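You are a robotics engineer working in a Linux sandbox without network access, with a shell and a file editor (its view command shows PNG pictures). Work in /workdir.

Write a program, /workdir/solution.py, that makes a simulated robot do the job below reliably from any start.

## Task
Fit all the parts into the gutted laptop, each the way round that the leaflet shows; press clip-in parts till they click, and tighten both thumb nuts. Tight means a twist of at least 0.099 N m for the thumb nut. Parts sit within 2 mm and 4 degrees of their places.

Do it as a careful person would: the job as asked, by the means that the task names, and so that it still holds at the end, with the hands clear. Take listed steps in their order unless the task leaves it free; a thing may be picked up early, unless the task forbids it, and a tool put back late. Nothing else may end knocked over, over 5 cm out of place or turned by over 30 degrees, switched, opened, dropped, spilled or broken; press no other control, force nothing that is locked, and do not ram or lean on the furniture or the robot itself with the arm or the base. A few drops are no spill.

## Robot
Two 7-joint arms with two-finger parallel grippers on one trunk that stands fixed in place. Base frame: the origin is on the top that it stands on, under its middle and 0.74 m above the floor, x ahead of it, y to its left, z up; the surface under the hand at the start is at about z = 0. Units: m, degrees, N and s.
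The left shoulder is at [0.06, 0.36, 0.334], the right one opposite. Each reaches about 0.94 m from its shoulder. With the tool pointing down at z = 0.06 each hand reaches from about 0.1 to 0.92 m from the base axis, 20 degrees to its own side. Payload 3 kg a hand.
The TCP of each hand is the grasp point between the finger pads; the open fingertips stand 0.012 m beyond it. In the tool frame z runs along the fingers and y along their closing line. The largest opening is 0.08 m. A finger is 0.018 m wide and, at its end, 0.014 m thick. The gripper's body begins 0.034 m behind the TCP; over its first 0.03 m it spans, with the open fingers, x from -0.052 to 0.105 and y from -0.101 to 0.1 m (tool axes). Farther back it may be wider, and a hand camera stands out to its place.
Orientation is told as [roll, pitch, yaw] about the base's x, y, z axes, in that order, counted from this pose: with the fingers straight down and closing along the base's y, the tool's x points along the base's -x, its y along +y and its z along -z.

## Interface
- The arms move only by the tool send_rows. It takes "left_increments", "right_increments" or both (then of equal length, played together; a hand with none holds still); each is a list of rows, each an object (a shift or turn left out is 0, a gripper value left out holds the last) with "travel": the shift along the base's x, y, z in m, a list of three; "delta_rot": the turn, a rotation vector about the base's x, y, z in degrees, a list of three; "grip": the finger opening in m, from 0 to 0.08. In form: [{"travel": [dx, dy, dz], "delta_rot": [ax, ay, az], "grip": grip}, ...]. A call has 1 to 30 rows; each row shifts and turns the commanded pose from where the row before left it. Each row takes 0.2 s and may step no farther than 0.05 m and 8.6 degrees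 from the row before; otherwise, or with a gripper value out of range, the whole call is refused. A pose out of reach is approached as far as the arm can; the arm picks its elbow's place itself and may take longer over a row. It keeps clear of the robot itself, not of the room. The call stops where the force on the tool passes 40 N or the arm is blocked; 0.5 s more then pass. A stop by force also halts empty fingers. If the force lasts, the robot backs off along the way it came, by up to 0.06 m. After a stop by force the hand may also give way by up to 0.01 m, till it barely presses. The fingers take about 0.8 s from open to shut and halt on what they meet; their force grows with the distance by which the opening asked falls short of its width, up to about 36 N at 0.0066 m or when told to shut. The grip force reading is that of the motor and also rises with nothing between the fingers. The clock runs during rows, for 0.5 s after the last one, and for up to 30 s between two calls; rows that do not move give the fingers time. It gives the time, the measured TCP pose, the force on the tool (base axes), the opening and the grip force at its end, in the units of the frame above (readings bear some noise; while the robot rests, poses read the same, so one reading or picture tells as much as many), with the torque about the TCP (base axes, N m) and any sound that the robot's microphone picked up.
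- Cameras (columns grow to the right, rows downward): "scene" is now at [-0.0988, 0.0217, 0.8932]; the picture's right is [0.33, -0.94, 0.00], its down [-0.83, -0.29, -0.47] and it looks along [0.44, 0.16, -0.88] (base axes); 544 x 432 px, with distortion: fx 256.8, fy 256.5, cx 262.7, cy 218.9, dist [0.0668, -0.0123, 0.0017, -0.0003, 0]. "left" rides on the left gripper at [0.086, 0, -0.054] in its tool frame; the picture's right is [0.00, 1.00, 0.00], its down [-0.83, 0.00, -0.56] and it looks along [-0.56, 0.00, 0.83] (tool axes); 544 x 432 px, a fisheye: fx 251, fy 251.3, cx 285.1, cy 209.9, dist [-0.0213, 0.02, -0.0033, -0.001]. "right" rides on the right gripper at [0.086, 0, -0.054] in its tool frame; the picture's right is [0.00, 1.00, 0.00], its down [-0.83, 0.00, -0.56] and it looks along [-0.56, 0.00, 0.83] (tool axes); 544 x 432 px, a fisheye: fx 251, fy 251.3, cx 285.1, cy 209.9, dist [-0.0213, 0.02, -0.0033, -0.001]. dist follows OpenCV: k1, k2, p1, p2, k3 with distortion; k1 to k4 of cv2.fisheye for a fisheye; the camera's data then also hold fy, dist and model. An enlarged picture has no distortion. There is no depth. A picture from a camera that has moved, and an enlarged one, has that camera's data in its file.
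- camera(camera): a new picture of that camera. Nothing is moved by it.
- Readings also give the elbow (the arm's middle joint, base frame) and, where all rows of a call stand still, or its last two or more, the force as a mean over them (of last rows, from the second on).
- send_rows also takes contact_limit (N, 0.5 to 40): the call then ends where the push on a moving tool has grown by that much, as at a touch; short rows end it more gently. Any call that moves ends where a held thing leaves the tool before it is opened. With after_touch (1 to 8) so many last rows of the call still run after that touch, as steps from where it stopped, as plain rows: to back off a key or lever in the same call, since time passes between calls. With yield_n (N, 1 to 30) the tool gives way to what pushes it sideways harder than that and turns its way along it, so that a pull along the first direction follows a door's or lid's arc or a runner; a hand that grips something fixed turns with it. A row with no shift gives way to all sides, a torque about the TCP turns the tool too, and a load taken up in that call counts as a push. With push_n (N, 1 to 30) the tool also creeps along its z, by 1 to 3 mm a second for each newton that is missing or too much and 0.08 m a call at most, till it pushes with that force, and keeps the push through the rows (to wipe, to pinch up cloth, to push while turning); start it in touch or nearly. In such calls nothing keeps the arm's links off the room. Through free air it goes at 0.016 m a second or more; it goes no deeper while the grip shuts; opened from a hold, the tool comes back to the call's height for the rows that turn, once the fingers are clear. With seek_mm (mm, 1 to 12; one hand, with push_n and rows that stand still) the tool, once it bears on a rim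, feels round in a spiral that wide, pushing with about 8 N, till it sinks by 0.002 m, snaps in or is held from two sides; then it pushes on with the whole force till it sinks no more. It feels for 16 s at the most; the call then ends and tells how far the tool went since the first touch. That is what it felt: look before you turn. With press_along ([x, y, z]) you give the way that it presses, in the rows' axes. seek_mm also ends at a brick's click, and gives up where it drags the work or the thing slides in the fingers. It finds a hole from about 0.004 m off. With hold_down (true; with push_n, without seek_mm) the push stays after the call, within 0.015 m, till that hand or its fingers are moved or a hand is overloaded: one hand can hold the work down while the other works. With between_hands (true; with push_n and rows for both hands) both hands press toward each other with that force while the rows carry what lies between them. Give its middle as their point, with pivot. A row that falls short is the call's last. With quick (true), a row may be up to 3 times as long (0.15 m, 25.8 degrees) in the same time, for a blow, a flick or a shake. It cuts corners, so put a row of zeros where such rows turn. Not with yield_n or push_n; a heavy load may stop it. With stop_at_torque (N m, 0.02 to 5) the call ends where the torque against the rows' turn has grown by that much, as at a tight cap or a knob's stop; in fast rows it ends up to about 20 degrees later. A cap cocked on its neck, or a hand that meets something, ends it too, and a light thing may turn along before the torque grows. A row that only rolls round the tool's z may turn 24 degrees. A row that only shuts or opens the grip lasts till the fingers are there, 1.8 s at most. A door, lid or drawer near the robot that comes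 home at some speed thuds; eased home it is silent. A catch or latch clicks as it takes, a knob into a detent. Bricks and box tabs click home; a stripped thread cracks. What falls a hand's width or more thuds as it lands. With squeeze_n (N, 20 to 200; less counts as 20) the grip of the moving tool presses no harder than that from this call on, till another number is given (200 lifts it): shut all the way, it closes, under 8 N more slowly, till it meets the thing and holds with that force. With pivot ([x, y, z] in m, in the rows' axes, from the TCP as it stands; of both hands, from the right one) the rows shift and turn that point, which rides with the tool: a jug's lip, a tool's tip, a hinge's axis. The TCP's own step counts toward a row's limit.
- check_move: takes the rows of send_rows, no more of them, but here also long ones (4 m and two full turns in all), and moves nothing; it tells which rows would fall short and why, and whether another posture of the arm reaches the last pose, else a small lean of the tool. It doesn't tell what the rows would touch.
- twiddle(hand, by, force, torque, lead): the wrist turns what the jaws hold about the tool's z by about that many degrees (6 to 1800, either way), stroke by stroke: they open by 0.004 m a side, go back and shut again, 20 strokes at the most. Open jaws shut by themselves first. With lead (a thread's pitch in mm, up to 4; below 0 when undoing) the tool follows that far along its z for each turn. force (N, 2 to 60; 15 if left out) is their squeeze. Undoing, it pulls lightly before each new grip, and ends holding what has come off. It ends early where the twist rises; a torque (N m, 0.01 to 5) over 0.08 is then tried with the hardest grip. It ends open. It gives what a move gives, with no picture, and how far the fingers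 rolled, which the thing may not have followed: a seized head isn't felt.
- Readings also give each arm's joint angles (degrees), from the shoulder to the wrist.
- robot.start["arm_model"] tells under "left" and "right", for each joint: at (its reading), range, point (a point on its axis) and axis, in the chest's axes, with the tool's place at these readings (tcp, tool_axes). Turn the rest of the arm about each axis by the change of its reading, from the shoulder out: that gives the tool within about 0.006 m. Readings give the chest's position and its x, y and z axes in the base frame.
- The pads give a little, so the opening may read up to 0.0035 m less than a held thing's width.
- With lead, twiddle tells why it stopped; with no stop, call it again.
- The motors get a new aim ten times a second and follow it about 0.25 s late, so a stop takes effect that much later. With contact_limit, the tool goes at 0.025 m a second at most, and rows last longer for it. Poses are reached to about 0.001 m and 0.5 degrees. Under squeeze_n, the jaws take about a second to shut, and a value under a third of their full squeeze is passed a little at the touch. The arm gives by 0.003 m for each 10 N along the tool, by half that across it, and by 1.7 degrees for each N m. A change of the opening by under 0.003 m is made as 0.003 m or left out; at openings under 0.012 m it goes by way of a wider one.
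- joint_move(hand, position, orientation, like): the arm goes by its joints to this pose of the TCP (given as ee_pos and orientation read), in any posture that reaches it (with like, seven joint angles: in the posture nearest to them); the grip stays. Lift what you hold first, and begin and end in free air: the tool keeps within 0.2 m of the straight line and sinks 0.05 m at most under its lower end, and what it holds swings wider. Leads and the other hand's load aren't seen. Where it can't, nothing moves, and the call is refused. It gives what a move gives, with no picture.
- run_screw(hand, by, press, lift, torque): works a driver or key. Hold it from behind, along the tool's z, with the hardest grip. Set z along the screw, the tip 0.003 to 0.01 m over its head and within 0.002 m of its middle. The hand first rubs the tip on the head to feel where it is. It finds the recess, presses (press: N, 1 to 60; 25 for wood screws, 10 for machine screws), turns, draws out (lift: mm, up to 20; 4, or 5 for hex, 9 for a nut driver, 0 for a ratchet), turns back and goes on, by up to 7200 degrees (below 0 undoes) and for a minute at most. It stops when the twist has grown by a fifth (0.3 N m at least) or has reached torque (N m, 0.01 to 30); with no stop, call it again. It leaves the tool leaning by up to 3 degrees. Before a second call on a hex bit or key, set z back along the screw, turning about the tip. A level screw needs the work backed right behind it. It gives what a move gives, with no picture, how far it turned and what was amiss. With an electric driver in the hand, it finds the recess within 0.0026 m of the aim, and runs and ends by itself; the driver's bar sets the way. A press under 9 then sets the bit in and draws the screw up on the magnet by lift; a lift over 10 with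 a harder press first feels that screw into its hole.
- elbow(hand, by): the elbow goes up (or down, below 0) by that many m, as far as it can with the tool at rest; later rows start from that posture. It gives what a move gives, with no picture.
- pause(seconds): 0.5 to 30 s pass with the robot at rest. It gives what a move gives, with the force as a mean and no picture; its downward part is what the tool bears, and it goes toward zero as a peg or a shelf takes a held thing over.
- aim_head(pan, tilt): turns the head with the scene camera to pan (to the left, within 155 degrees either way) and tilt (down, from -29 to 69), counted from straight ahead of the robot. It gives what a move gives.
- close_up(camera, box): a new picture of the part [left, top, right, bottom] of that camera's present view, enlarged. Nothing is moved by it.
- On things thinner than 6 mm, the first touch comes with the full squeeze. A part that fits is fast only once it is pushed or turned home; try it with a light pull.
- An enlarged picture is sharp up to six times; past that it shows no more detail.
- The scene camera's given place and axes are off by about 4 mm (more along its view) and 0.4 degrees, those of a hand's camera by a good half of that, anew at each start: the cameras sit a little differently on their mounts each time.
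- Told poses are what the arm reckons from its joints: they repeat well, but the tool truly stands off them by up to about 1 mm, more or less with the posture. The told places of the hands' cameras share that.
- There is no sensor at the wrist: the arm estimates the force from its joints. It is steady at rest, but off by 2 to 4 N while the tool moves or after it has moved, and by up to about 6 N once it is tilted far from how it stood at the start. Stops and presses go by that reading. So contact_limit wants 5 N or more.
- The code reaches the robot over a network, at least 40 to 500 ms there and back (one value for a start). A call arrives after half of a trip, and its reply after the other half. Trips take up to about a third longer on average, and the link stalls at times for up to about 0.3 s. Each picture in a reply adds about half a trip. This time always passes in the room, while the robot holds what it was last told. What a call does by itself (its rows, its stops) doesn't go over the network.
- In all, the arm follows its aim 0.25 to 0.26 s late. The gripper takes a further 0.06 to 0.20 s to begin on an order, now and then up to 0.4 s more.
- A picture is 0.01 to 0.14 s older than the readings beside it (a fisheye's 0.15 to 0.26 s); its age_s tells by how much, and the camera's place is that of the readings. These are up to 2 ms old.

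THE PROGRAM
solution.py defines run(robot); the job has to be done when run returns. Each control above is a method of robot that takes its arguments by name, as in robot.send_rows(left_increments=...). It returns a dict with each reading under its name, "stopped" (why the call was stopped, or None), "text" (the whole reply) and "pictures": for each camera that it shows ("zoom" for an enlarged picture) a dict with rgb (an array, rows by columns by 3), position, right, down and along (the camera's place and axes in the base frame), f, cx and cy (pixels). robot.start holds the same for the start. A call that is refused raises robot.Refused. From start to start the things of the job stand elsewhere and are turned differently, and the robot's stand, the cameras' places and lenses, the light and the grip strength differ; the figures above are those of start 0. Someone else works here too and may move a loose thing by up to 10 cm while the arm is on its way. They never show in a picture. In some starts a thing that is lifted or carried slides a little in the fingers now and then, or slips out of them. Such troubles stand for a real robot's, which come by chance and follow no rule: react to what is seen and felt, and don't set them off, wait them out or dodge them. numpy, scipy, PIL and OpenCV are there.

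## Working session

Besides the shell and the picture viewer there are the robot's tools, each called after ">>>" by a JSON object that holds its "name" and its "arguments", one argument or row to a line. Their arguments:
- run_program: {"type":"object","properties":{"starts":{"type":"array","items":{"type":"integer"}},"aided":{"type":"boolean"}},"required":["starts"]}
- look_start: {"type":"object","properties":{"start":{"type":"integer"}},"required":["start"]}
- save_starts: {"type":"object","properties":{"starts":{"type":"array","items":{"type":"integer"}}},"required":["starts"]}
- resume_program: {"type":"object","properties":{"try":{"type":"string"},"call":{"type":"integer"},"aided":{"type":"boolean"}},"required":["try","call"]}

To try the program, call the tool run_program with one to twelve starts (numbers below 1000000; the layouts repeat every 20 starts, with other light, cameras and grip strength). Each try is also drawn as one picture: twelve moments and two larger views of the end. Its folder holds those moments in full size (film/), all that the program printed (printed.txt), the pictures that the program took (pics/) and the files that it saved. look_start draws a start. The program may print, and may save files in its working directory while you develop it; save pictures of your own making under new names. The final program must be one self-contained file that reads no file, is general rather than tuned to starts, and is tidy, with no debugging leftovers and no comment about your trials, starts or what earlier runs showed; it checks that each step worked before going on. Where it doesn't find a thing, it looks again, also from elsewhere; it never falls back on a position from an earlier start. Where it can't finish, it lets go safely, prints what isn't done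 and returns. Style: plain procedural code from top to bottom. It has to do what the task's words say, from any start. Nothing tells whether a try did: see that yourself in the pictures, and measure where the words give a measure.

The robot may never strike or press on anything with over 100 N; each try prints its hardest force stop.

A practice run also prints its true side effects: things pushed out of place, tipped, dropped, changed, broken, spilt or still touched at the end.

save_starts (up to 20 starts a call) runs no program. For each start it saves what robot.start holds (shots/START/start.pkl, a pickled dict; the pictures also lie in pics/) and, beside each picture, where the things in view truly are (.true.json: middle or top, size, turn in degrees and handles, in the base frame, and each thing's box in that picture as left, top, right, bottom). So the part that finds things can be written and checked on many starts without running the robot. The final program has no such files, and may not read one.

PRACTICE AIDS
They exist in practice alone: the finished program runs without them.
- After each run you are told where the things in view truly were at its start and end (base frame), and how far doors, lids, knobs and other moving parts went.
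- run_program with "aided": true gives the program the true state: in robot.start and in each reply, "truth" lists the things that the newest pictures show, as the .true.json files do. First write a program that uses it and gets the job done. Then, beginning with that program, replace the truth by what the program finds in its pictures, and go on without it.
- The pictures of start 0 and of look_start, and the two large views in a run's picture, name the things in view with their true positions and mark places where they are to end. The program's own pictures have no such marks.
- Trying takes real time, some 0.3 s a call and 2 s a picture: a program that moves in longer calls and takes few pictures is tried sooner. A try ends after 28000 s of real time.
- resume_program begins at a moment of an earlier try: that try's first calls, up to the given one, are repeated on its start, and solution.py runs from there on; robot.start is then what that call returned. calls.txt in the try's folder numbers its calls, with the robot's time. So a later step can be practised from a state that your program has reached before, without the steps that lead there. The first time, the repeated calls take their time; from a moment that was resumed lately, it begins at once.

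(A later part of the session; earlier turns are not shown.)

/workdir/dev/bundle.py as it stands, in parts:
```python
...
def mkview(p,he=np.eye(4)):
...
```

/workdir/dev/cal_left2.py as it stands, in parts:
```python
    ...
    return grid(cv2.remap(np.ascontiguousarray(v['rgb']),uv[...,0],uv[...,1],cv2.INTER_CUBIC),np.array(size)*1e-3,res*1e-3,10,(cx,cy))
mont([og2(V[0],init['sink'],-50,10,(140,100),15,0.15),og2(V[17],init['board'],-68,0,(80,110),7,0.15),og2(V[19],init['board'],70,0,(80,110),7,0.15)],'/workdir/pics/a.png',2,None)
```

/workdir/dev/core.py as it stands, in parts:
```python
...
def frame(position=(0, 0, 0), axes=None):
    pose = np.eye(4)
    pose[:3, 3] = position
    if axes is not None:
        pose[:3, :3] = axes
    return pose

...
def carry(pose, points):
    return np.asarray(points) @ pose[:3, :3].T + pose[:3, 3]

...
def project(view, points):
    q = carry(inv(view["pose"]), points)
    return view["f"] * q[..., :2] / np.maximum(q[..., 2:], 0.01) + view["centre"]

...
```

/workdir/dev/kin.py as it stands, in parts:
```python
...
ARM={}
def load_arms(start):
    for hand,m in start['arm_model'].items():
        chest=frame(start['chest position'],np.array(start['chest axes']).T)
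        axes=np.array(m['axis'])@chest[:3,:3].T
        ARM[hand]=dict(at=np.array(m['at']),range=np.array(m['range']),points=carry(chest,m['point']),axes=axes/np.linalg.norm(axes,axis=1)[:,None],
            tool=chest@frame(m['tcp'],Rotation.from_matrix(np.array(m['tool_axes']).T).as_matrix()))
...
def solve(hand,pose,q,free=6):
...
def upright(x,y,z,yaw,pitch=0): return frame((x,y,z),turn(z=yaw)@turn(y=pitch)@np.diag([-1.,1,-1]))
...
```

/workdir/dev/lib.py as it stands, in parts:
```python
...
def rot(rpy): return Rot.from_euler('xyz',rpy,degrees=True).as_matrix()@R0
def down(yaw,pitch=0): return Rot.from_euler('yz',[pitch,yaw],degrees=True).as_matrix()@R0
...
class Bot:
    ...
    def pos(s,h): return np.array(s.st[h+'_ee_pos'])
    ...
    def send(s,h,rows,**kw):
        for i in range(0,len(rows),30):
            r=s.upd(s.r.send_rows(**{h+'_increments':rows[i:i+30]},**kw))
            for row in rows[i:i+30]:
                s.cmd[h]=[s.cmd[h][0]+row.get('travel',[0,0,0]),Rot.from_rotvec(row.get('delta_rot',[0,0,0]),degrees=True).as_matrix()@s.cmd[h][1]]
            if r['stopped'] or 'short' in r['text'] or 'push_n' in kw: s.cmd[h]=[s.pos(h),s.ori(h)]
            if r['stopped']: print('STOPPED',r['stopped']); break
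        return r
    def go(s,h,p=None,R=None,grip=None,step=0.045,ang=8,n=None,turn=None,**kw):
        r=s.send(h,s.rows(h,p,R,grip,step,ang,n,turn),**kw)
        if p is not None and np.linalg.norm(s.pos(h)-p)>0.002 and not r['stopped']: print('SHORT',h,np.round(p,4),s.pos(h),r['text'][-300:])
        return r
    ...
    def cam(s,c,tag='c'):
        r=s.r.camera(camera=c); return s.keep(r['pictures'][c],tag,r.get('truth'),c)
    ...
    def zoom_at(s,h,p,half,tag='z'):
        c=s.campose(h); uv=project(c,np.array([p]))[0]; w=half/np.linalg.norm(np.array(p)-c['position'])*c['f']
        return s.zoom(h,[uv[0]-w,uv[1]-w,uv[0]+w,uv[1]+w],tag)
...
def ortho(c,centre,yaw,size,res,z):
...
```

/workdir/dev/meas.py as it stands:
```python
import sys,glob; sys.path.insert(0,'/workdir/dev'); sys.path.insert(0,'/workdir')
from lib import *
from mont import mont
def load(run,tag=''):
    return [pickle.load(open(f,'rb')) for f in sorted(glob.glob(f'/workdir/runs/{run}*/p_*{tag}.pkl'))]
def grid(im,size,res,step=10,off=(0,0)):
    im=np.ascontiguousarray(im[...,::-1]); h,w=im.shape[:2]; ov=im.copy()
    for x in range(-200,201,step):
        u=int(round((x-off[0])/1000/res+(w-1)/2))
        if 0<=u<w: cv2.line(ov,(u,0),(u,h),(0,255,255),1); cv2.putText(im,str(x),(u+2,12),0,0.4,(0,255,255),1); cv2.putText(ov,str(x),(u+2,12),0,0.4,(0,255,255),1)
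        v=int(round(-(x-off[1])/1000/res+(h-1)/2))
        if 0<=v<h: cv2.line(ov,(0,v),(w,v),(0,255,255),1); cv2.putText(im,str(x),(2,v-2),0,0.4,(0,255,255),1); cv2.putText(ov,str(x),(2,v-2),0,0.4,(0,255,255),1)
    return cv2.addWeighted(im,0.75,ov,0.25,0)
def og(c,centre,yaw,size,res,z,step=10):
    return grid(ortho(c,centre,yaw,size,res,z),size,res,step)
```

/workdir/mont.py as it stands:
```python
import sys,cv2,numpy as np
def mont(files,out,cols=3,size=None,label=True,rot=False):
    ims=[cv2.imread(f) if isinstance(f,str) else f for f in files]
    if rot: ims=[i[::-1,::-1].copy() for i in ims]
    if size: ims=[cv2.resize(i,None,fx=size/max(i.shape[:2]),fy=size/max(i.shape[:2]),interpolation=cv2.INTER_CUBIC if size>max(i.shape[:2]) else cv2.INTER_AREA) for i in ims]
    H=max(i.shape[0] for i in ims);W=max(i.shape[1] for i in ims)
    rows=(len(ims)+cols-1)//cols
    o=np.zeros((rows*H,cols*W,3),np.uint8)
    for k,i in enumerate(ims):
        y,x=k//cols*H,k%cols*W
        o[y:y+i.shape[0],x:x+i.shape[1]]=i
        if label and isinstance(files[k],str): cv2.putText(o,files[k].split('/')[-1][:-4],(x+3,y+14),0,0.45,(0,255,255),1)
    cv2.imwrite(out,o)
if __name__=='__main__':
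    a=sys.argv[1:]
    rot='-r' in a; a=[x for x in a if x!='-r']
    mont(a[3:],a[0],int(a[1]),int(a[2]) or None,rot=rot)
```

>>> {"name": "run_program", "arguments": {
  "starts": [0,1,2,3,4,5,6,7,8,9]
}}

```text
start 0: the program ran to its end; ended at 6 s after 6 calls; force stops 0; side effects: none; picture: runs/014_start0/film.png
truly, at the start (base frame, m): gutted laptop middle [0.338, 0.308, 0.009], turned -85.0 degrees; main board middle [0.189, 0.72, 0.018], turned 116.0 degrees; heat sink middle [0.376, 0.605, 0.009], turned -77.0 degrees; cooling fan middle [0.371, 0.789, 0.005], turned -166.0 degrees; port board middle [0.431, -0.2, 0.005], turned 54.0 degrees; laptop speaker middle [0.427, -0.115, 0.005], turned -104.0 degrees; laptop speaker middle [0.459, -0.012, 0.005], turned -17.0 degrees; processor middle [0.27, -0.03, 0.015], turned -93.0 degrees; ram module middle [0.267, 0.044, 0.016], turned -93.0 degrees; ram module middle [0.329, 0.041, 0.016], turned -93.0 degrees; solid state stick middle [0.327, -0.057, 0.016], turned -93.0 degrees; wifi card middle [0.267, -0.09, 0.016], turned -93.0 degrees; coin cell middle [0.319, -0.129, 0.016], turned -93.0 degrees; thumb nut middle [0.195, -0.165, 0.005], turned 28.0 degrees; charging jack middle [0.451, 0.104, 0.006], turned 8.0 degrees; hinge cover middle [0.127, 0.151, 0.005], turned -150.0 degrees
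truly, at the end (base frame, m): gutted laptop middle [0.338, 0.308, 0.009], turned -85.0 degrees; main board middle [0.189, 0.72, 0.018], turned 116.0 degrees; heat sink middle [0.376, 0.605, 0.009], turned -77.0 degrees; cooling fan middle [0.371, 0.789, 0.005], turned -166.0 degrees; port board middle [0.431, -0.2, 0.005], turned 54.0 degrees; laptop speaker middle [0.427, -0.115, 0.005], turned -104.0 degrees; laptop speaker middle [0.459, -0.012, 0.005], turned -17.0 degrees; processor middle [0.27, -0.03, 0.015], turned -93.0 degrees; ram module middle [0.267, 0.044, 0.016], turned -93.0 degrees; ram module middle [0.329, 0.041, 0.016], turned -93.0 degrees; solid state stick middle [0.327, -0.057, 0.016], turned -93.0 degrees; wifi card middle [0.267, -0.09, 0.016], turned -93.0 degrees; coin cell middle [0.319, -0.129, 0.016], turned -93.0 degrees; thumb nut middle [0.185, -0.056, 0.005], turned -23.0 degrees; charging jack middle [0.451, 0.104, 0.006], turned 8.0 degrees; hinge cover middle [0.127, 0.151, 0.005], turned -150.0 degrees
[]
[]
[]

start 1: the program ran to its end; ended at 5 s after 6 calls; force stops 0; side effects: none; picture: runs/014_start1/film.png
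truly, at the start (base frame, m): gutted laptop middle [0.296, 0.153, 0.009], turned -93.0 degrees; main board middle [0.177, 0.535, 0.018], turned -169.0 degrees; heat sink middle [0.379, 0.459, 0.009], turned -79.0 degrees; cooling fan middle [0.319, 0.701, 0.005], turned -114.0 degrees; port board middle [0.524, -0.017, 0.005], turned 170.0 degrees; laptop speaker middle [0.555, -0.175, 0.005], turned -68.0 degrees; laptop speaker middle [0.359, -0.115, 0.005], turned 141.0 degrees; processor middle [0.145, -0.186, 0.015], turned -66.0 degrees; ram module middle [0.11, -0.121, 0.016], turned -66.0 degrees; ram module middle [0.167, -0.096, 0.016], turned -66.0 degrees; solid state stick middle [0.208, -0.185, 0.016], turned -66.0 degrees; wifi card middle [0.169, -0.241, 0.016], turned -66.0 degrees; coin cell middle [0.233, -0.252, 0.016], turned -66.0 degrees; thumb nut middle [0.384, -0.172, 0.005], turned 27.0 degrees; thumb nut middle [0.446, -0.064, 0.005], turned -48.0 degrees; hinge cover middle [0.443, -0.186, 0.005], turned 112.0 degrees
truly, at the end (base frame, m): gutted laptop middle [0.296, 0.153, 0.009], turned -93.0 degrees; main board middle [0.177, 0.535, 0.018], turned -169.0 degrees; heat sink middle [0.379, 0.459, 0.009], turned -79.0 degrees; cooling fan middle [0.319, 0.701, 0.005], turned -114.0 degrees; port board middle [0.524, -0.017, 0.005], turned 170.0 degrees; laptop speaker middle [0.555, -0.175, 0.005], turned -68.0 degrees; laptop speaker middle [0.359, -0.115, 0.005], turned 141.0 degrees; processor middle [0.145, -0.186, 0.015], turned -66.0 degrees; ram module middle [0.11, -0.121, 0.016], turned -66.0 degrees; ram module middle [0.167, -0.096, 0.016], turned -66.0 degrees; solid state stick middle [0.208, -0.185, 0.016],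 turned -66.0 degrees; wifi card middle [0.169, -0.241, 0.016], turned -66.0 degrees; coin cell middle [0.233, -0.252, 0.016], turned -66.0 degrees; thumb nut middle [0.384, -0.172, 0.005], turned 27.0 degrees; thumb nut middle [0.446, -0.064, 0.005], turned -48.0 degrees; hinge cover middle [0.443, -0.186, 0.005], turned 112.0 degrees
[]
[]
[]

start 2: the program ran to its end; ended at 6 s after 6 calls; force stops 0; side effects: none; picture: runs/014_start2/film.png
truly, at the start (base frame, m): gutted laptop middle [0.315, 0.211, 0.009], turned -88.0 degrees; main board middle [0.353, 0.708, 0.017], turned 1.0 degrees; heat sink middle [0.417, 0.508, 0.009], turned -125.0 degrees; port board middle [0.65, -0.04, 0.005], turned 178.0 degrees; laptop speaker middle [0.658, -0.126, 0.005], turned 117.0 degrees; laptop speaker middle [0.503, 0.012, 0.005], turned 105.0 degrees; processor middle [0.247, -0.118, 0.015], turned -91.0 degrees; ram module middle [0.243, -0.044, 0.016], turned -91.0 degrees; ram module middle [0.305, -0.046, 0.016], turned -91.0 degrees; solid state stick middle [0.305, -0.144, 0.016], turned -91.0 degrees; wifi card middle [0.246, -0.178, 0.016], turned -91.0 degrees; coin cell middle [0.299, -0.216, 0.016], turned -91.0 degrees; thumb nut middle [0.132, 0.273, 0.005], turned -169.0 degrees; thumb nut middle [0.513, 0.163, 0.005], turned -116.0 degrees; charging jack middle [0.18, -0.006, 0.006], turned 133.0 degrees; hinge cover middle [0.407, -0.112, 0.005], turned 74.0 degrees
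truly, at the end (base frame, m): gutted laptop middle [0.315, 0.211, 0.009], turned -88.0 degrees; main board middle [0.353, 0.708, 0.017], turned 1.0 degrees; heat sink middle [0.417, 0.508, 0.009], turned -125.0 degrees; port board middle [0.65, -0.04, 0.005], turned 178.0 degrees; laptop speaker middle [0.658, -0.126, 0.005], turned 117.0 degrees; laptop speaker middle [0.503, 0.012, 0.005], turned 105.0 degrees; processor middle [0.247, -0.118, 0.015], turned -91.0 degrees; ram module middle [0.243, -0.044, 0.016], turned -91.0 degrees; ram module middle [0.305, -0.046, 0.016], turned -91.0 degrees; solid state stick middle [0.305, -0.144, 0.016], turned -91.0 degrees; wifi card middle [0.246, -0.178, 0.016], turned -91.0 degrees; coin cell middle [0.299, -0.216, 0.016], turned -91.0 degrees; thumb nut middle [0.132, 0.273, 0.005], turned -169.0 degrees; thumb nut middle [0.513, 0.163, 0.005], turned -116.0 degrees; charging jack middle [0.18, -0.006, 0.006], turned 133.0 degrees; hinge cover middle [0.407, -0.112, 0.005], turned 74.0 degrees
[]
[]
[]

start 3: the program ran to its end; ended at 7 s after 6 calls; force stops 0; side effects: none; picture: runs/014_start3/film.png
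truly, at the start (base frame, m): gutted laptop middle [0.313, 0.307, 0.009], turned -84.0 degrees; main board middle [0.37, 0.798, 0.015], turned -62.0 degrees; heat sink middle [0.399, 0.591, 0.009], turned -76.0 degrees; cooling fan middle [0.395, 0.715, 0.005], turned -86.0 degrees; port board middle [0.19, -0.179, 0.005], turned -180.0 degrees; laptop speaker middle [0.672, 0.173, 0.005], turned 44.0 degrees; laptop speaker middle [0.474, -0.061, 0.005], turned -111.0 degrees; processor middle [0.252, -0.027, 0.015], turned -89.0 degrees; ram module middle [0.244, 0.047, 0.016], turned -89.0 degrees; ram module middle [0.306, 0.048, 0.016], turned -89.0 degrees; solid state stick middle [0.31, -0.05, 0.016], turned -89.0 degrees; wifi card middle [0.253, -0.087, 0.016], turned -89.0 degrees; coin cell middle [0.307, -0.122, 0.016], turned -89.0 degrees; thumb nut middle [0.564, 0.029, 0.005], turned 115.0 degrees; thumb nut middle [0.391, -0.169, 0.005], turned 146.0 degrees; charging jack middle [0.525, 0.044, 0.006], turned -143.0 degrees
truly, at the end (base frame, m): gutted laptop middle [0.313, 0.307, 0.009], turned -84.0 degrees; main board middle [0.37, 0.798, 0.015], turned -62.0 degrees; heat sink middle [0.399, 0.591, 0.009], turned -76.0 degrees; cooling fan middle [0.395, 0.715, 0.005], turned -86.0 degrees; port board middle [0.19, -0.179, 0.005], turned -180.0 degrees; laptop speaker middle [0.672, 0.173, 0.005], turned 44.0 degrees; laptop speaker middle [0.474, -0.061, 0.005], turned -111.0 degrees; processor middle [0.252, -0.027, 0.015], turned -89.0 degrees; ram module middle [0.244, 0.047, 0.016], turned -89.0 degrees; ram module middle [0.306, 0.048, 0.016], turned -89.0 degrees; solid state stick middle [0.31, -0.05, 0.016], turned -89.0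 degrees; wifi card middle [0.253, -0.087, 0.016], turned -89.0 degrees; coin cell middle [0.307, -0.122, 0.016], turned -89.0 degrees; thumb nut middle [0.564, 0.029, 0.005], turned 115.0 degrees; thumb nut middle [0.391, -0.169, 0.005], turned 146.0 degrees; charging jack middle [0.525, 0.044, 0.006], turned -143.0 degrees
[]
[]
[]

start 4: the program ran to its end; ended at 7 s after 6 calls; force stops 0; side effects: none; picture: runs/014_start4/film.png
truly, at the start (base frame, m): gutted laptop middle [0.311, 0.165, 0.009], turned -94.0 degrees; main board middle [0.307, 0.627, 0.014], turned -21.0 degrees; heat sink middle [0.41, 0.435, 0.009], turned -90.0 degrees; cooling fan middle [0.569, 0.655, 0.005], turned 179.0 degrees; port board middle [0.564, 0.02, 0.005], turned 19.0 degrees; laptop speaker middle [0.573, -0.117, 0.005], turned -97.0 degrees; laptop speaker middle [0.385, -0.123, 0.005], turned -72.0 degrees; processor middle [0.234, -0.148, 0.015], turned -94.0 degrees; ram module middle [0.233, -0.074, 0.016], turned -94.0 degrees; ram module middle [0.294, -0.078, 0.016], turned -94.0 degrees; solid state stick middle [0.29, -0.176, 0.016], turned -94.0 degrees; wifi card middle [0.23, -0.208, 0.016], turned -94.0 degrees; coin cell middle [0.282, -0.248, 0.016], turned -94.0 degrees; thumb nut middle [0.348, -0.046, 0.005], turned -68.0 degrees; thumb nut middle [0.155, -0.176, 0.005], turned 170.0 degrees; charging jack middle [0.651, -0.182, 0.006], turned 57.0 degrees
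truly, at the end (base frame, m): gutted laptop middle [0.311, 0.165, 0.009], turned -94.0 degrees; main board middle [0.307, 0.627, 0.014], turned -21.0 degrees; heat sink middle [0.41, 0.435, 0.009], turned -90.0 degrees; port board middle [0.564, 0.02, 0.005], turned 19.0 degrees; laptop speaker middle [0.573, -0.117, 0.005], turned -97.0 degrees; laptop speaker middle [0.385, -0.123, 0.005], turned -72.0 degrees; processor middle [0.234, -0.148, 0.015], turned -94.0 degrees; ram module middle [0.233, -0.074, 0.016], turned -94.0 degrees; ram module middle [0.294, -0.078, 0.016], turned -94.0 degrees; solid state stick middle [0.29, -0.176, 0.016], turned -94.0 degrees; wifi card middle [0.23, -0.208, 0.016], turned -94.0 degrees; coin cell middle [0.282, -0.248, 0.016], turned -94.0 degrees; thumb nut middle [0.348, -0.046, 0.005], turned -68.0 degrees; charging jack middle [0.651, -0.182, 0.006], turned 57.0 degrees; hinge cover middle [0.561, -0.207, 0.005], turned -173.0 degrees; hinge cover middle [0.417, -0.357, 0.005], turned 161.0 degrees
[]
[]
[]

start 5: the program ran to its end; ended at 5 s after 6 calls; force stops 0; side effects: none; picture: runs/014_start5/film.png
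truly, at the start (base frame, m): gutted laptop middle [0.359, 0.304, 0.009], turned -89.0 degrees; main board middle [0.268, 0.786, 0.009], turned -8.0 degrees; heat sink middle [0.411, 0.62, 0.009], turned -107.0 degrees; cooling fan middle [0.449, 0.771, 0.005], turned 24.0 degrees; port board middle [0.503, -0.081, 0.005], turned 82.0 degrees; laptop speaker middle [0.569, 0.282, 0.005], turned -108.0 degrees; laptop speaker middle [0.459, -0.183, 0.005], turned 147.0 degrees; processor middle [0.251, -0.015, 0.015], turned -93.0 degrees; ram module middle [0.25, 0.06, 0.016], turned -93.0 degrees; ram module middle [0.312, 0.056, 0.016], turned -93.0 degrees; solid state stick middle [0.308, -0.042, 0.016], turned -93.0 degrees; wifi card middle [0.248, -0.074, 0.016], turned -93.0 degrees; coin cell middle [0.299, -0.114, 0.016], turned -93.0 degrees; thumb nut middle [0.171, 0.015, 0.005], turned -130.0 degrees; thumb nut middle [0.103, 0.054, 0.005], turned 43.0 degrees; charging jack middle [0.273, -0.175, 0.006], turned 55.0 degrees
truly, at the end (base frame, m): gutted laptop middle [0.359, 0.304, 0.009], turned -89.0 degrees; main board middle [0.268, 0.786, 0.009], turned -8.0 degrees; heat sink middle [0.411, 0.62, 0.009], turned -107.0 degrees; cooling fan middle [0.449, 0.771, 0.005], turned 24.0 degrees; port board middle [0.503, -0.081, 0.005], turned 82.0 degrees; laptop speaker middle [0.569, 0.282, 0.005], turned -108.0 degrees; laptop speaker middle [0.459, -0.183, 0.005], turned 147.0 degrees; processor middle [0.251, -0.015, 0.015], turned -93.0 degrees; ram module middle [0.25, 0.06, 0.016], turned -93.0 degrees; ram module middle [0.312, 0.056, 0.016], turned -93.0 degrees; solid state stick middle [0.308, -0.042, 0.016], turned -93.0 degrees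; wifi card middle [0.248, -0.074, 0.016], turned -93.0 degrees; coin cell middle [0.299, -0.114, 0.016], turned -93.0 degrees; thumb nut middle [0.171, 0.015, 0.005], turned -130.0 degrees; thumb nut middle [0.103, 0.054, 0.005], turned 43.0 degrees; charging jack middle [0.273, -0.175, 0.006], turned 55.0 degrees
[]
[]
[]

start 6: the program ran to its end; ended at 6 s after 6 calls; force stops 0; side effects: none; picture: runs/014_start6/film.png
truly, at the start (base frame, m): gutted laptop middle [0.331, 0.196, 0.009], turned -90.0 degrees; main board middle [0.375, 0.692, 0.015], turned 93.0 degrees; heat sink middle [0.413, 0.459, 0.009], turned -99.0 degrees; cooling fan middle [0.4, 0.6, 0.005], turned -94.0 degrees; port board middle [0.532, -0.238, 0.005], turned -174.0 degrees; laptop speaker middle [0.42, -0.231, 0.005], turned -46.0 degrees; laptop speaker middle [0.646, -0.005, 0.005], turned 156.0 degrees; processor middle [0.266, -0.12, 0.015], turned -94.0 degrees; ram module middle [0.266, -0.046, 0.016], turned -94.0 degrees; ram module middle [0.327, -0.05, 0.016], turned -94.0 degrees; solid state stick middle [0.323, -0.148, 0.016], turned -94.0 degrees; wifi card middle [0.262, -0.18, 0.016], turned -94.0 degrees; coin cell middle [0.314, -0.22, 0.016], turned -94.0 degrees; thumb nut middle [0.574, 0.012, 0.005], turned -36.0 degrees; thumb nut middle [0.051, -0.222, 0.005], turned 71.0 degrees; charging jack middle [0.643, -0.085, 0.006], turned -124.0 degrees
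truly, at the end (base frame, m): gutted laptop middle [0.331, 0.196, 0.009], turned -90.0 degrees; main board middle [0.375, 0.692, 0.015], turned 93.0 degrees; heat sink middle [0.413, 0.459, 0.009], turned -99.0 degrees; cooling fan middle [0.4, 0.6, 0.005], turned -94.0 degrees; port board middle [0.532, -0.238, 0.005], turned -174.0 degrees; laptop speaker middle [0.42, -0.231, 0.005], turned -46.0 degrees; laptop speaker middle [0.646, -0.005, 0.005], turned 156.0 degrees; processor middle [0.266, -0.12, 0.015], turned -94.0 degrees; ram module middle [0.266, -0.046, 0.016], turned -94.0 degrees; ram module middle [0.327, -0.05, 0.016], turned -94.0 degrees; solid state stick middle [0.323, -0.148, 0.016], turned -94.0 degrees; wifi card middle [0.262, -0.18, 0.016], turned -94.0 degrees; coin cell middle [0.314, -0.22, 0.016], turned -94.0 degrees; thumb nut middle [0.574, 0.012, 0.005], turned -36.0 degrees; charging jack middle [0.643, -0.085, 0.006], turned -124.0 degrees; hinge cover middle [0.118, -0.064, 0.005], turned -41.0 degrees
[]
[]
[]

start 7: the program ran to its end; ended at 6 s after 6 calls; force stops 0; side effects: none; picture: runs/014_start7/film.png
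truly, at the start (base frame, m): gutted laptop middle [0.331, 0.413, 0.009], turned -91.0 degrees; main board middle [0.082, 0.645, 0.009], turned -97.0 degrees; heat sink middle [0.432, 0.68, 0.009], turned -84.0 degrees; cooling fan middle [0.445, 0.82, 0.005], turned 88.0 degrees; port board middle [0.339, -0.066, 0.005], turned -7.0 degrees; laptop speaker middle [0.44, 0.046, 0.005], turned -145.0 degrees; laptop speaker middle [0.095, 0.031, 0.005], turned -57.0 degrees; processor middle [0.249, 0.088, 0.015], turned -90.0 degrees; ram module middle [0.243, 0.162, 0.016], turned -90.0 degrees; ram module middle [0.305, 0.162, 0.016], turned -90.0 degrees; solid state stick middle [0.307, 0.064, 0.016], turned -90.0 degrees; wifi card middle [0.249, 0.028, 0.016], turned -90.0 degrees; coin cell middle [0.303, -0.008, 0.016], turned -90.0 degrees; thumb nut middle [0.128, 0.215, 0.005], turned -151.0 degrees; thumb nut middle [0.606, -0.012, 0.005], turned -149.0 degrees; charging jack middle [0.184, 0.059, 0.006], turned 53.0 degrees
truly, at the end (base frame, m): gutted laptop middle [0.331, 0.413, 0.009], turned -91.0 degrees; main board middle [0.082, 0.645, 0.009], turned -97.0 degrees; heat sink middle [0.432, 0.68, 0.009], turned -84.0 degrees; cooling fan middle [0.445, 0.82, 0.005], turned 88.0 degrees; port board middle [0.339, -0.066, 0.005], turned -7.0 degrees; laptop speaker middle [0.44, 0.046, 0.005], turned -145.0 degrees; laptop speaker middle [0.095, 0.031, 0.005], turned -57.0 degrees; processor middle [0.249, 0.088, 0.015], turned -90.0 degrees; ram module middle [0.243, 0.162, 0.016], turned -90.0 degrees; ram module middle [0.305, 0.162, 0.016], turned -90.0 degrees; solid state stick middle [0.307, 0.064, 0.016], turned -90.0 degrees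; wifi card middle [0.249, 0.028, 0.016], turned -90.0 degrees; coin cell middle [0.303, -0.008, 0.016], turned -90.0 degrees; thumb nut middle [0.128, 0.215, 0.005], turned -151.0 degrees; thumb nut middle [0.606, -0.012, 0.005], turned -149.0 degrees; charging jack middle [0.184, 0.059, 0.006], turned 53.0 degrees
[]
[]
[]

start 8: the program ran to its end; ended at 7 s after 6 calls; force stops 0; side effects: none; picture: runs/014_start8/film.png
truly, at the start (base frame, m): gutted laptop middle [0.295, 0.211, 0.009], turned -89.0 degrees; heat sink middle [0.372, 0.48, 0.009], turned -80.0 degrees; port board middle [0.448, -0.158, 0.005], turned 58.0 degrees; laptop speaker middle [0.474, -0.062, 0.005], turned 118.0 degrees; laptop speaker middle [0.111, 0.123, 0.005], turned 19.0 degrees; processor middle [0.207, -0.132, 0.015], turned -91.0 degrees; ram module middle [0.202, -0.058, 0.016], turned -91.0 degrees; ram module middle [0.264, -0.059, 0.016], turned -91.0 degrees; solid state stick middle [0.265, -0.157, 0.016], turned -91.0 degrees; wifi card middle [0.207, -0.192, 0.016], turned -91.0 degrees; coin cell middle [0.26, -0.229, 0.016], turned -91.0 degrees; thumb nut middle [0.559, 0.042, 0.005], turned 111.0 degrees; charging jack middle [0.397, -0.039, 0.006], turned -176.0 degrees; hinge cover middle [0.355, 0.007, 0.005], turned 179.0 degrees; hinge cover middle [0.299, -0.292, 0.005], turned 134.0 degrees; slim hard disk middle [0.445, -0.276, 0.004], turned 87.0 degrees
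truly, at the end (base frame, m): gutted laptop middle [0.295, 0.211, 0.009], turned -89.0 degrees; main board middle [0.306, 0.665, 0.016], turned -155.0 degrees; heat sink middle [0.372, 0.48, 0.009], turned -80.0 degrees; cooling fan middle [0.363, 0.619, 0.005], turned -75.0 degrees; port board middle [0.448, -0.158, 0.005], turned 58.0 degrees; laptop speaker middle [0.474, -0.062, 0.005], turned 118.0 degrees; laptop speaker middle [0.111, 0.123, 0.005], turned 19.0 degrees; processor middle [0.207, -0.132, 0.015], turned -91.0 degrees; ram module middle [0.202, -0.058, 0.016], turned -91.0 degrees; ram module middle [0.264, -0.059, 0.016], turned -91.0 degrees; solid state stick middle [0.265, -0.157, 0.016], turned -91.0 degrees; wifi card middle [0.207, -0.192, 0.016], turned -91.0 degrees; coin cell middle [0.26, -0.229, 0.016], turned -91.0 degrees; thumb nut middle [0.559, 0.042, 0.005], turned 111.0 degrees; charging jack middle [0.397, -0.039, 0.006], turned -176.0 degrees; hinge cover middle [0.355, 0.007, 0.005], turned 179.0 degrees
[]
[]
[]

start 9: the program ran to its end; ended at 6 s after 6 calls; force stops 0; side effects: none; picture: runs/014_start9/film.png
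truly, at the start (base frame, m): gutted laptop middle [0.318, 0.51, 0.009], turned -89.0 degrees; main board middle [0.148, 0.834, 0.016], turned -16.0 degrees; heat sink middle [0.41, 0.814, 0.009], turned -100.0 degrees; cooling fan middle [0.227, 0.99, 0.005], turned -127.0 degrees; port board middle [0.524, 0.023, 0.005], turned -128.0 degrees; laptop speaker middle [0.489, 0.323, 0.005], turned -77.0 degrees; laptop speaker middle [0.367, -0.024, 0.005], turned 92.0 degrees; processor middle [0.228, 0.169, 0.015], turned -95.0 degrees; ram module middle [0.229, 0.243, 0.016], turned -95.0 degrees; ram module middle [0.29, 0.238, 0.016], turned -95.0 degrees; solid state stick middle [0.284, 0.14, 0.016], turned -95.0 degrees; wifi card middle [0.223, 0.109, 0.016], turned -95.0 degrees; coin cell middle [0.274, 0.069, 0.016], turned -95.0 degrees; thumb nut middle [0.083, 0.496, 0.005], turned 141.0 degrees; thumb nut middle [0.443, 0.152, 0.005], turned 83.0 degrees; charging jack middle [0.439, 0.212, 0.006], turned -140.0 degrees
truly, at the end (base frame, m): gutted laptop middle [0.318, 0.51, 0.009], turned -89.0 degrees; main board middle [0.148, 0.834, 0.016], turned -16.0 degrees; heat sink middle [0.41, 0.814, 0.009], turned -100.0 degrees; cooling fan middle [0.227, 0.99, 0.005], turned -127.0 degrees; port board middle [0.524, 0.023, 0.005], turned -128.0 degrees; laptop speaker middle [0.489, 0.323, 0.005], turned -77.0 degrees; laptop speaker middle [0.367, -0.024, 0.005], turned 92.0 degrees; processor middle [0.228, 0.169, 0.015], turned -95.0 degrees; ram module middle [0.229, 0.243, 0.016], turned -95.0 degrees; ram module middle [0.29, 0.238, 0.016], turned -95.0 degrees; solid state stick middle [0.284, 0.14, 0.016], turned -95.0 degrees;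 wifi card middle [0.223, 0.109, 0.016], turned -95.0 degrees; coin cell middle [0.274, 0.069, 0.016], turned -95.0 degrees; thumb nut middle [0.083, 0.496, 0.005], turned 141.0 degrees; thumb nut middle [0.443, 0.152, 0.005], turned 83.0 degrees; charging jack middle [0.439, 0.212, 0.006], turned -140.0 degrees
[]
[]
[]
```

```bash
cd /workdir/dev; cat > t2.py <<'E'
from meas import *
ims=[]
for i in range(10):
    P=[pickle.load(open(f,'rb')) for f in sorted(glob.glob(f'/workdir/runs/014_start{i}/p_*.pkl'))]
    size=(2.3,1.3); res=0.005
    O=[ortho(p,(0.35,0.2),-90,size,res,0) for p in P]
    im=np.hstack([O[0][:,:190],O[1][:,190:320],O[2][:,320:]])[...,::-1].copy()
    for y in np.arange(-0.8,1.3,0.2): u=int(230-(y-0.2)/res); cv2.line(im,(u,0),(u,8),(0,255,255)); cv2.putText(im,f'{y:.1f}',(u-8,18),0,0.3,(0,255,255))
    for x in np.arange(-0.2,1,0.2): v=int(130-(x-0.35)/res); cv2.line(im,(0,v),(460,v),(0,160,160)); cv2.putText(im,f'{x:.1f}',(2,v),0,0.3,(0,255,255))
    ims.append(im)
mont(ims,'/workdir/pics/a.png',3,600)
E
python3 t2.py
```

```text
(no output)
```

View /workdir/pics/a.png

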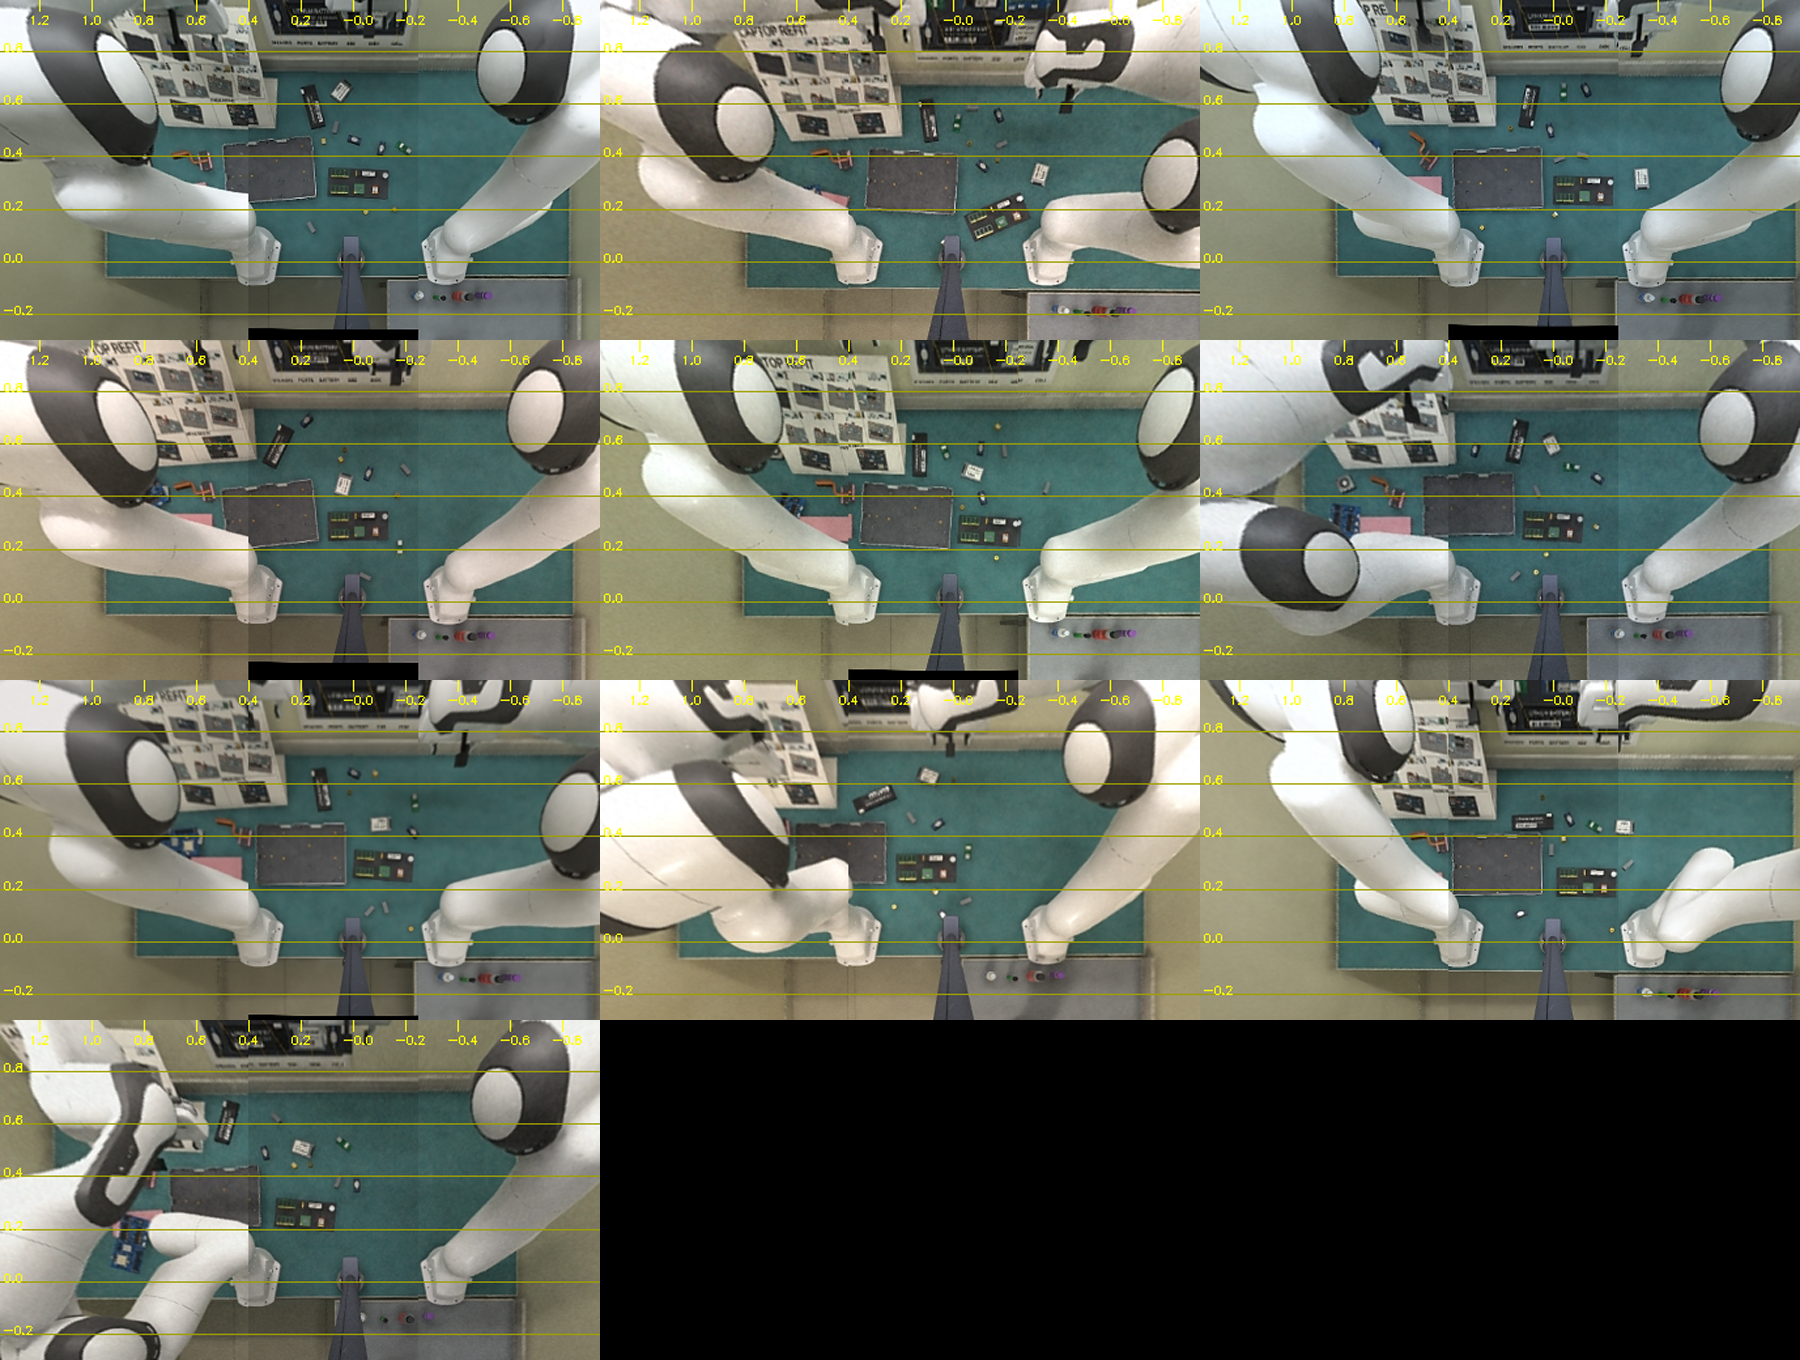

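```bash
cd /workdir/dev; cat > t3.py <<'E'
from kin import *
import pickle
load_arms(pickle.load(open('/workdir/shots/0/start.pkl','rb')))
rng=np.random.default_rng(0); R=ARM['right']['range']
for z in (0.025,0.07):
  for r in (0.16,0.18,0.2,0.22,0.24,0.26,0.28,0.3):
    out=[]
    for phi in range(0,181,10):
        for j1 in (0,40,80):
            q=solve('right',upright(0.06+r,-0.36,z,0),[j1,15,-j1,165,-phi,-10,phi])
            if q is None: continue
            m=np.minimum(q-R[:,0],R[:,1]-q)[:6].min()
            out.append((m,phi,q))
    out.sort(key=lambda t:-t[0]); 
    print(z,r,'best',round(out[0][0],1),np.round(out[0][2]),'ok phi',sorted({p for m,p,q in out if m>3}))
E
python3 t3.py
```

```text
0.025 0.16 best 7.6 [ -17.   15.    3.  166. -154.    2.  140.] ok phi [110, 120, 130, 140, 150]
0.025 0.18 best 10.7 [ -11.   16.   -1.  163. -153.   -1.  140.] ok phi [100, 110, 120, 130, 140, 150]
0.025 0.2 best 12.7 [  -6.   17.   -5.  160. -151.   -3.  140.] ok phi [90, 100, 110, 120, 130, 140, 150]
0.025 0.22 best 15.9 [  -3.   18.  -10.  158. -142.   -5.  130.] ok phi [80, 90, 100, 110, 120, 130, 140, 150]
0.025 0.24 best 19.2 [   2.   20.  -14.  155. -141.   -8.  130.] ok phi [60, 70, 80, 90, 100, 110, 120, 130, 140, 150]
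0.025 0.26 best 22.6 [   7.   22.  -18.  151. -139.  -10.  130.] ok phi [50, 60, 70, 80, 90, 100, 110, 120, 130, 140, 150]
0.025 0.28 best 19.9 [  12.   24.  -22.  148. -138.  -13.  130.] ok phi [30, 40, 50, 60, 90, 100, 110, 120, 130, 140, 150]
0.025 0.3 best 17.7 [  12.   26.  -20.  143. -145.  -15.  140.] ok phi [0, 10, 20, 30, 40, 50, 60, 100, 110, 120, 130, 140, 150]
0.07 0.16 best 5.0 [  42.    5.  -55.  169. -153.   -9.  140.] ok phi [130, 140, 150]
0.07 0.18 best 8.4 [  35.    7.  -47.  166. -151.  -11.  140.] ok phi [110, 120, 130, 140, 150]
0.07 0.2 best 11.7 [  32.    9.  -43.  162. -150.  -13.  140.] ok phi [100, 110, 120, 130, 140, 150]
0.07 0.22 best 15.2 [  30.   11.  -40.  159. -149.  -14.  140.] ok phi [90, 100, 110, 120, 130, 140, 150]
0.07 0.24 best 16.3 [  30.   14.  -39.  155. -148.  -16.  140.] ok phi [100, 110, 120, 130, 140, 150]
0.07 0.26 best 14.7 [  29.   16.  -38.  152. -147.  -18.  140.] ok phi [110, 120, 130, 140, 150]
0.07 0.28 best 12.6 [  29.   19.  -38.  148. -146.  -20.  140.] ok phi [50, 110, 120, 130, 140, 150]
0.07 0.3 best 10.5 [  30.   21.  -38.  145. -145.  -23.  140.] ok phi [30, 40, 50, 120, 130, 140, 150]
```

```bash
cd /workdir; cat > solution.py <<'E'
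import sys,time; sys.path.insert(0,'/workdir/dev')
from lib import *
def run(robot):
    b=Bot(robot)
    b.go('right',[0.40,-0.04,0.30]); b.go('left',[0.38,0.42,0.34]); b.go('left',[0.38,0.16,0.34],down(-90)); 
    b.go('right',[0.38,-0.05,0.22],grip=0.03); b.send('right',[{}]*3)
    b.zoom_at('left',b.pos('right')+[0,0,0.03],0.13,'side')
    b.go('right',[0.38,-0.05,0.22],down(90)); b.send('right',[{}]*3)
    b.zoom_at('left',b.pos('right')+[0,0,0.03],0.13,'side')
    b.zoom_at('left',b.pos('right'),0.04,'side')
    b.zoom_at('right',b.pos('right'),0.04,'own')
    b.go('right',grip=0.0); b.send('right',[{}]*3)
    b.zoom_at('right',b.pos('right'),0.04,'own')
    b.zoom_at('left',b.pos('right'),0.04,'side')
    b.cam('right','fish')
E
```

```text
(no output)
```

>>> {"name": "run_program", "arguments": {
  "starts": [0]
}}

```text
start 0: the program ran to its end; ended at 19 s after 16 calls; force stops 0; side effects: none; picture: runs/015_start0/film.png
truly, at the start (base frame, m): gutted laptop middle [0.338, 0.308, 0.009], turned -85.0 degrees; main board middle [0.189, 0.72, 0.018], turned 116.0 degrees; heat sink middle [0.376, 0.605, 0.009], turned -77.0 degrees; cooling fan middle [0.371, 0.789, 0.005], turned -166.0 degrees; port board middle [0.431, -0.2, 0.005], turned 54.0 degrees; laptop speaker middle [0.427, -0.115, 0.005], turned -104.0 degrees; laptop speaker middle [0.459, -0.012, 0.005], turned -17.0 degrees; processor middle [0.27, -0.03, 0.015], turned -93.0 degrees; ram module middle [0.267, 0.044, 0.016], turned -93.0 degrees; ram module middle [0.329, 0.041, 0.016], turned -93.0 degrees; solid state stick middle [0.327, -0.057, 0.016], turned -93.0 degrees; wifi card middle [0.267, -0.09, 0.016], turned -93.0 degrees; coin cell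 middle [0.319, -0.129, 0.016], turned -93.0 degrees; thumb nut middle [0.195, -0.165, 0.005], turned 28.0 degrees; charging jack middle [0.451, 0.104, 0.006], turned 8.0 degrees; hinge cover middle [0.127, 0.151, 0.005], turned -150.0 degrees
truly, at the end (base frame, m): gutted laptop middle [0.338, 0.308, 0.009], turned -85.0 degrees; main board middle [0.189, 0.72, 0.018], turned 116.0 degrees; heat sink middle [0.376, 0.605, 0.009], turned -77.0 degrees; cooling fan middle [0.371, 0.789, 0.005], turned -166.0 degrees; port board middle [0.431, -0.2, 0.005], turned 54.0 degrees; laptop speaker middle [0.427, -0.115, 0.005], turned -104.0 degrees; laptop speaker middle [0.459, -0.012, 0.005], turned -17.0 degrees; processor middle [0.27, -0.03, 0.015], turned -93.0 degrees; ram module middle [0.267, 0.044, 0.016], turned -93.0 degrees; ram module middle [0.329, 0.041, 0.016], turned -93.0 degrees; solid state stick middle [0.327, -0.057, 0.016], turned -93.0 degrees; wifi card middle [0.267, -0.09, 0.016], turned -93.0 degrees; coin cell middle [0.319, -0.129, 0.016], turned -93.0 degrees; thumb nut middle [0.195, -0.165, 0.005], turned 28.0 degrees; thumb nut middle [0.185, -0.056, 0.005], turned -23.0 degrees; charging jack middle [0.451, 0.104, 0.006], turned 8.0 degrees
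```

```bash
cd /workdir/dev; cat > t4.py <<'E'
from bundle import *
from meas import grid,ortho
import pickle
P=load('015'); he={'right':pickle.load(open('p2.pkl','rb'))[1]['right'],'left':pickle.load(open('p4.pkl','rb'))[1]['left']}
ims=[]
for k,ax,size,res,cz in ((0,0,(0.26,0.2),0.0004,-0.05),(1,1,(0.26,0.2),0.0004,-0.05),(2,1,(0.1,0.07),0.00016,-0.01),(3,1,(0.1,0.07),0.00016,-0.01),(4,1,(0.1,0.07),0.00016,-0.01)):
    p=P[k]; v=mkview(p,he[p['cam']]); T=frame(p['state']['right_ee_pos'],rot(p['state']['right_orientation']))
    w,h=int(size[0]/res),int(size[1]/res)
    u,vv=np.meshgrid((np.arange(w)-(w-1)/2)*res,(np.arange(h)-(h-1)/2)*res+cz)
    pts=np.dstack([u,0*u,vv]) if ax==0 else np.dstack([0*u+(0.009 if k>1 else 0),u,vv])
    uv=project(v,carry(T,pts)).astype(np.float32)
    im=cv2.remap(np.ascontiguousarray(v['rgb']),uv[...,0],uv[...,1],cv2.INTER_CUBIC)
    im=(255*(im/255.)**0.6).astype(np.uint8)
    ims.append(grid(im,size,res,20 if k<2 else 5,(0,-cz*1000))); print(p['state']['right_finger_gap'])
ims.append(np.ascontiguousarray(P[6]['rgb'][...,::-1]))
mont(ims,'/workdir/pics/a.png',3,None)
E
python3 t4.py
```

```text
0.0304
0.0304
0.0304
0.0304
0.0
```

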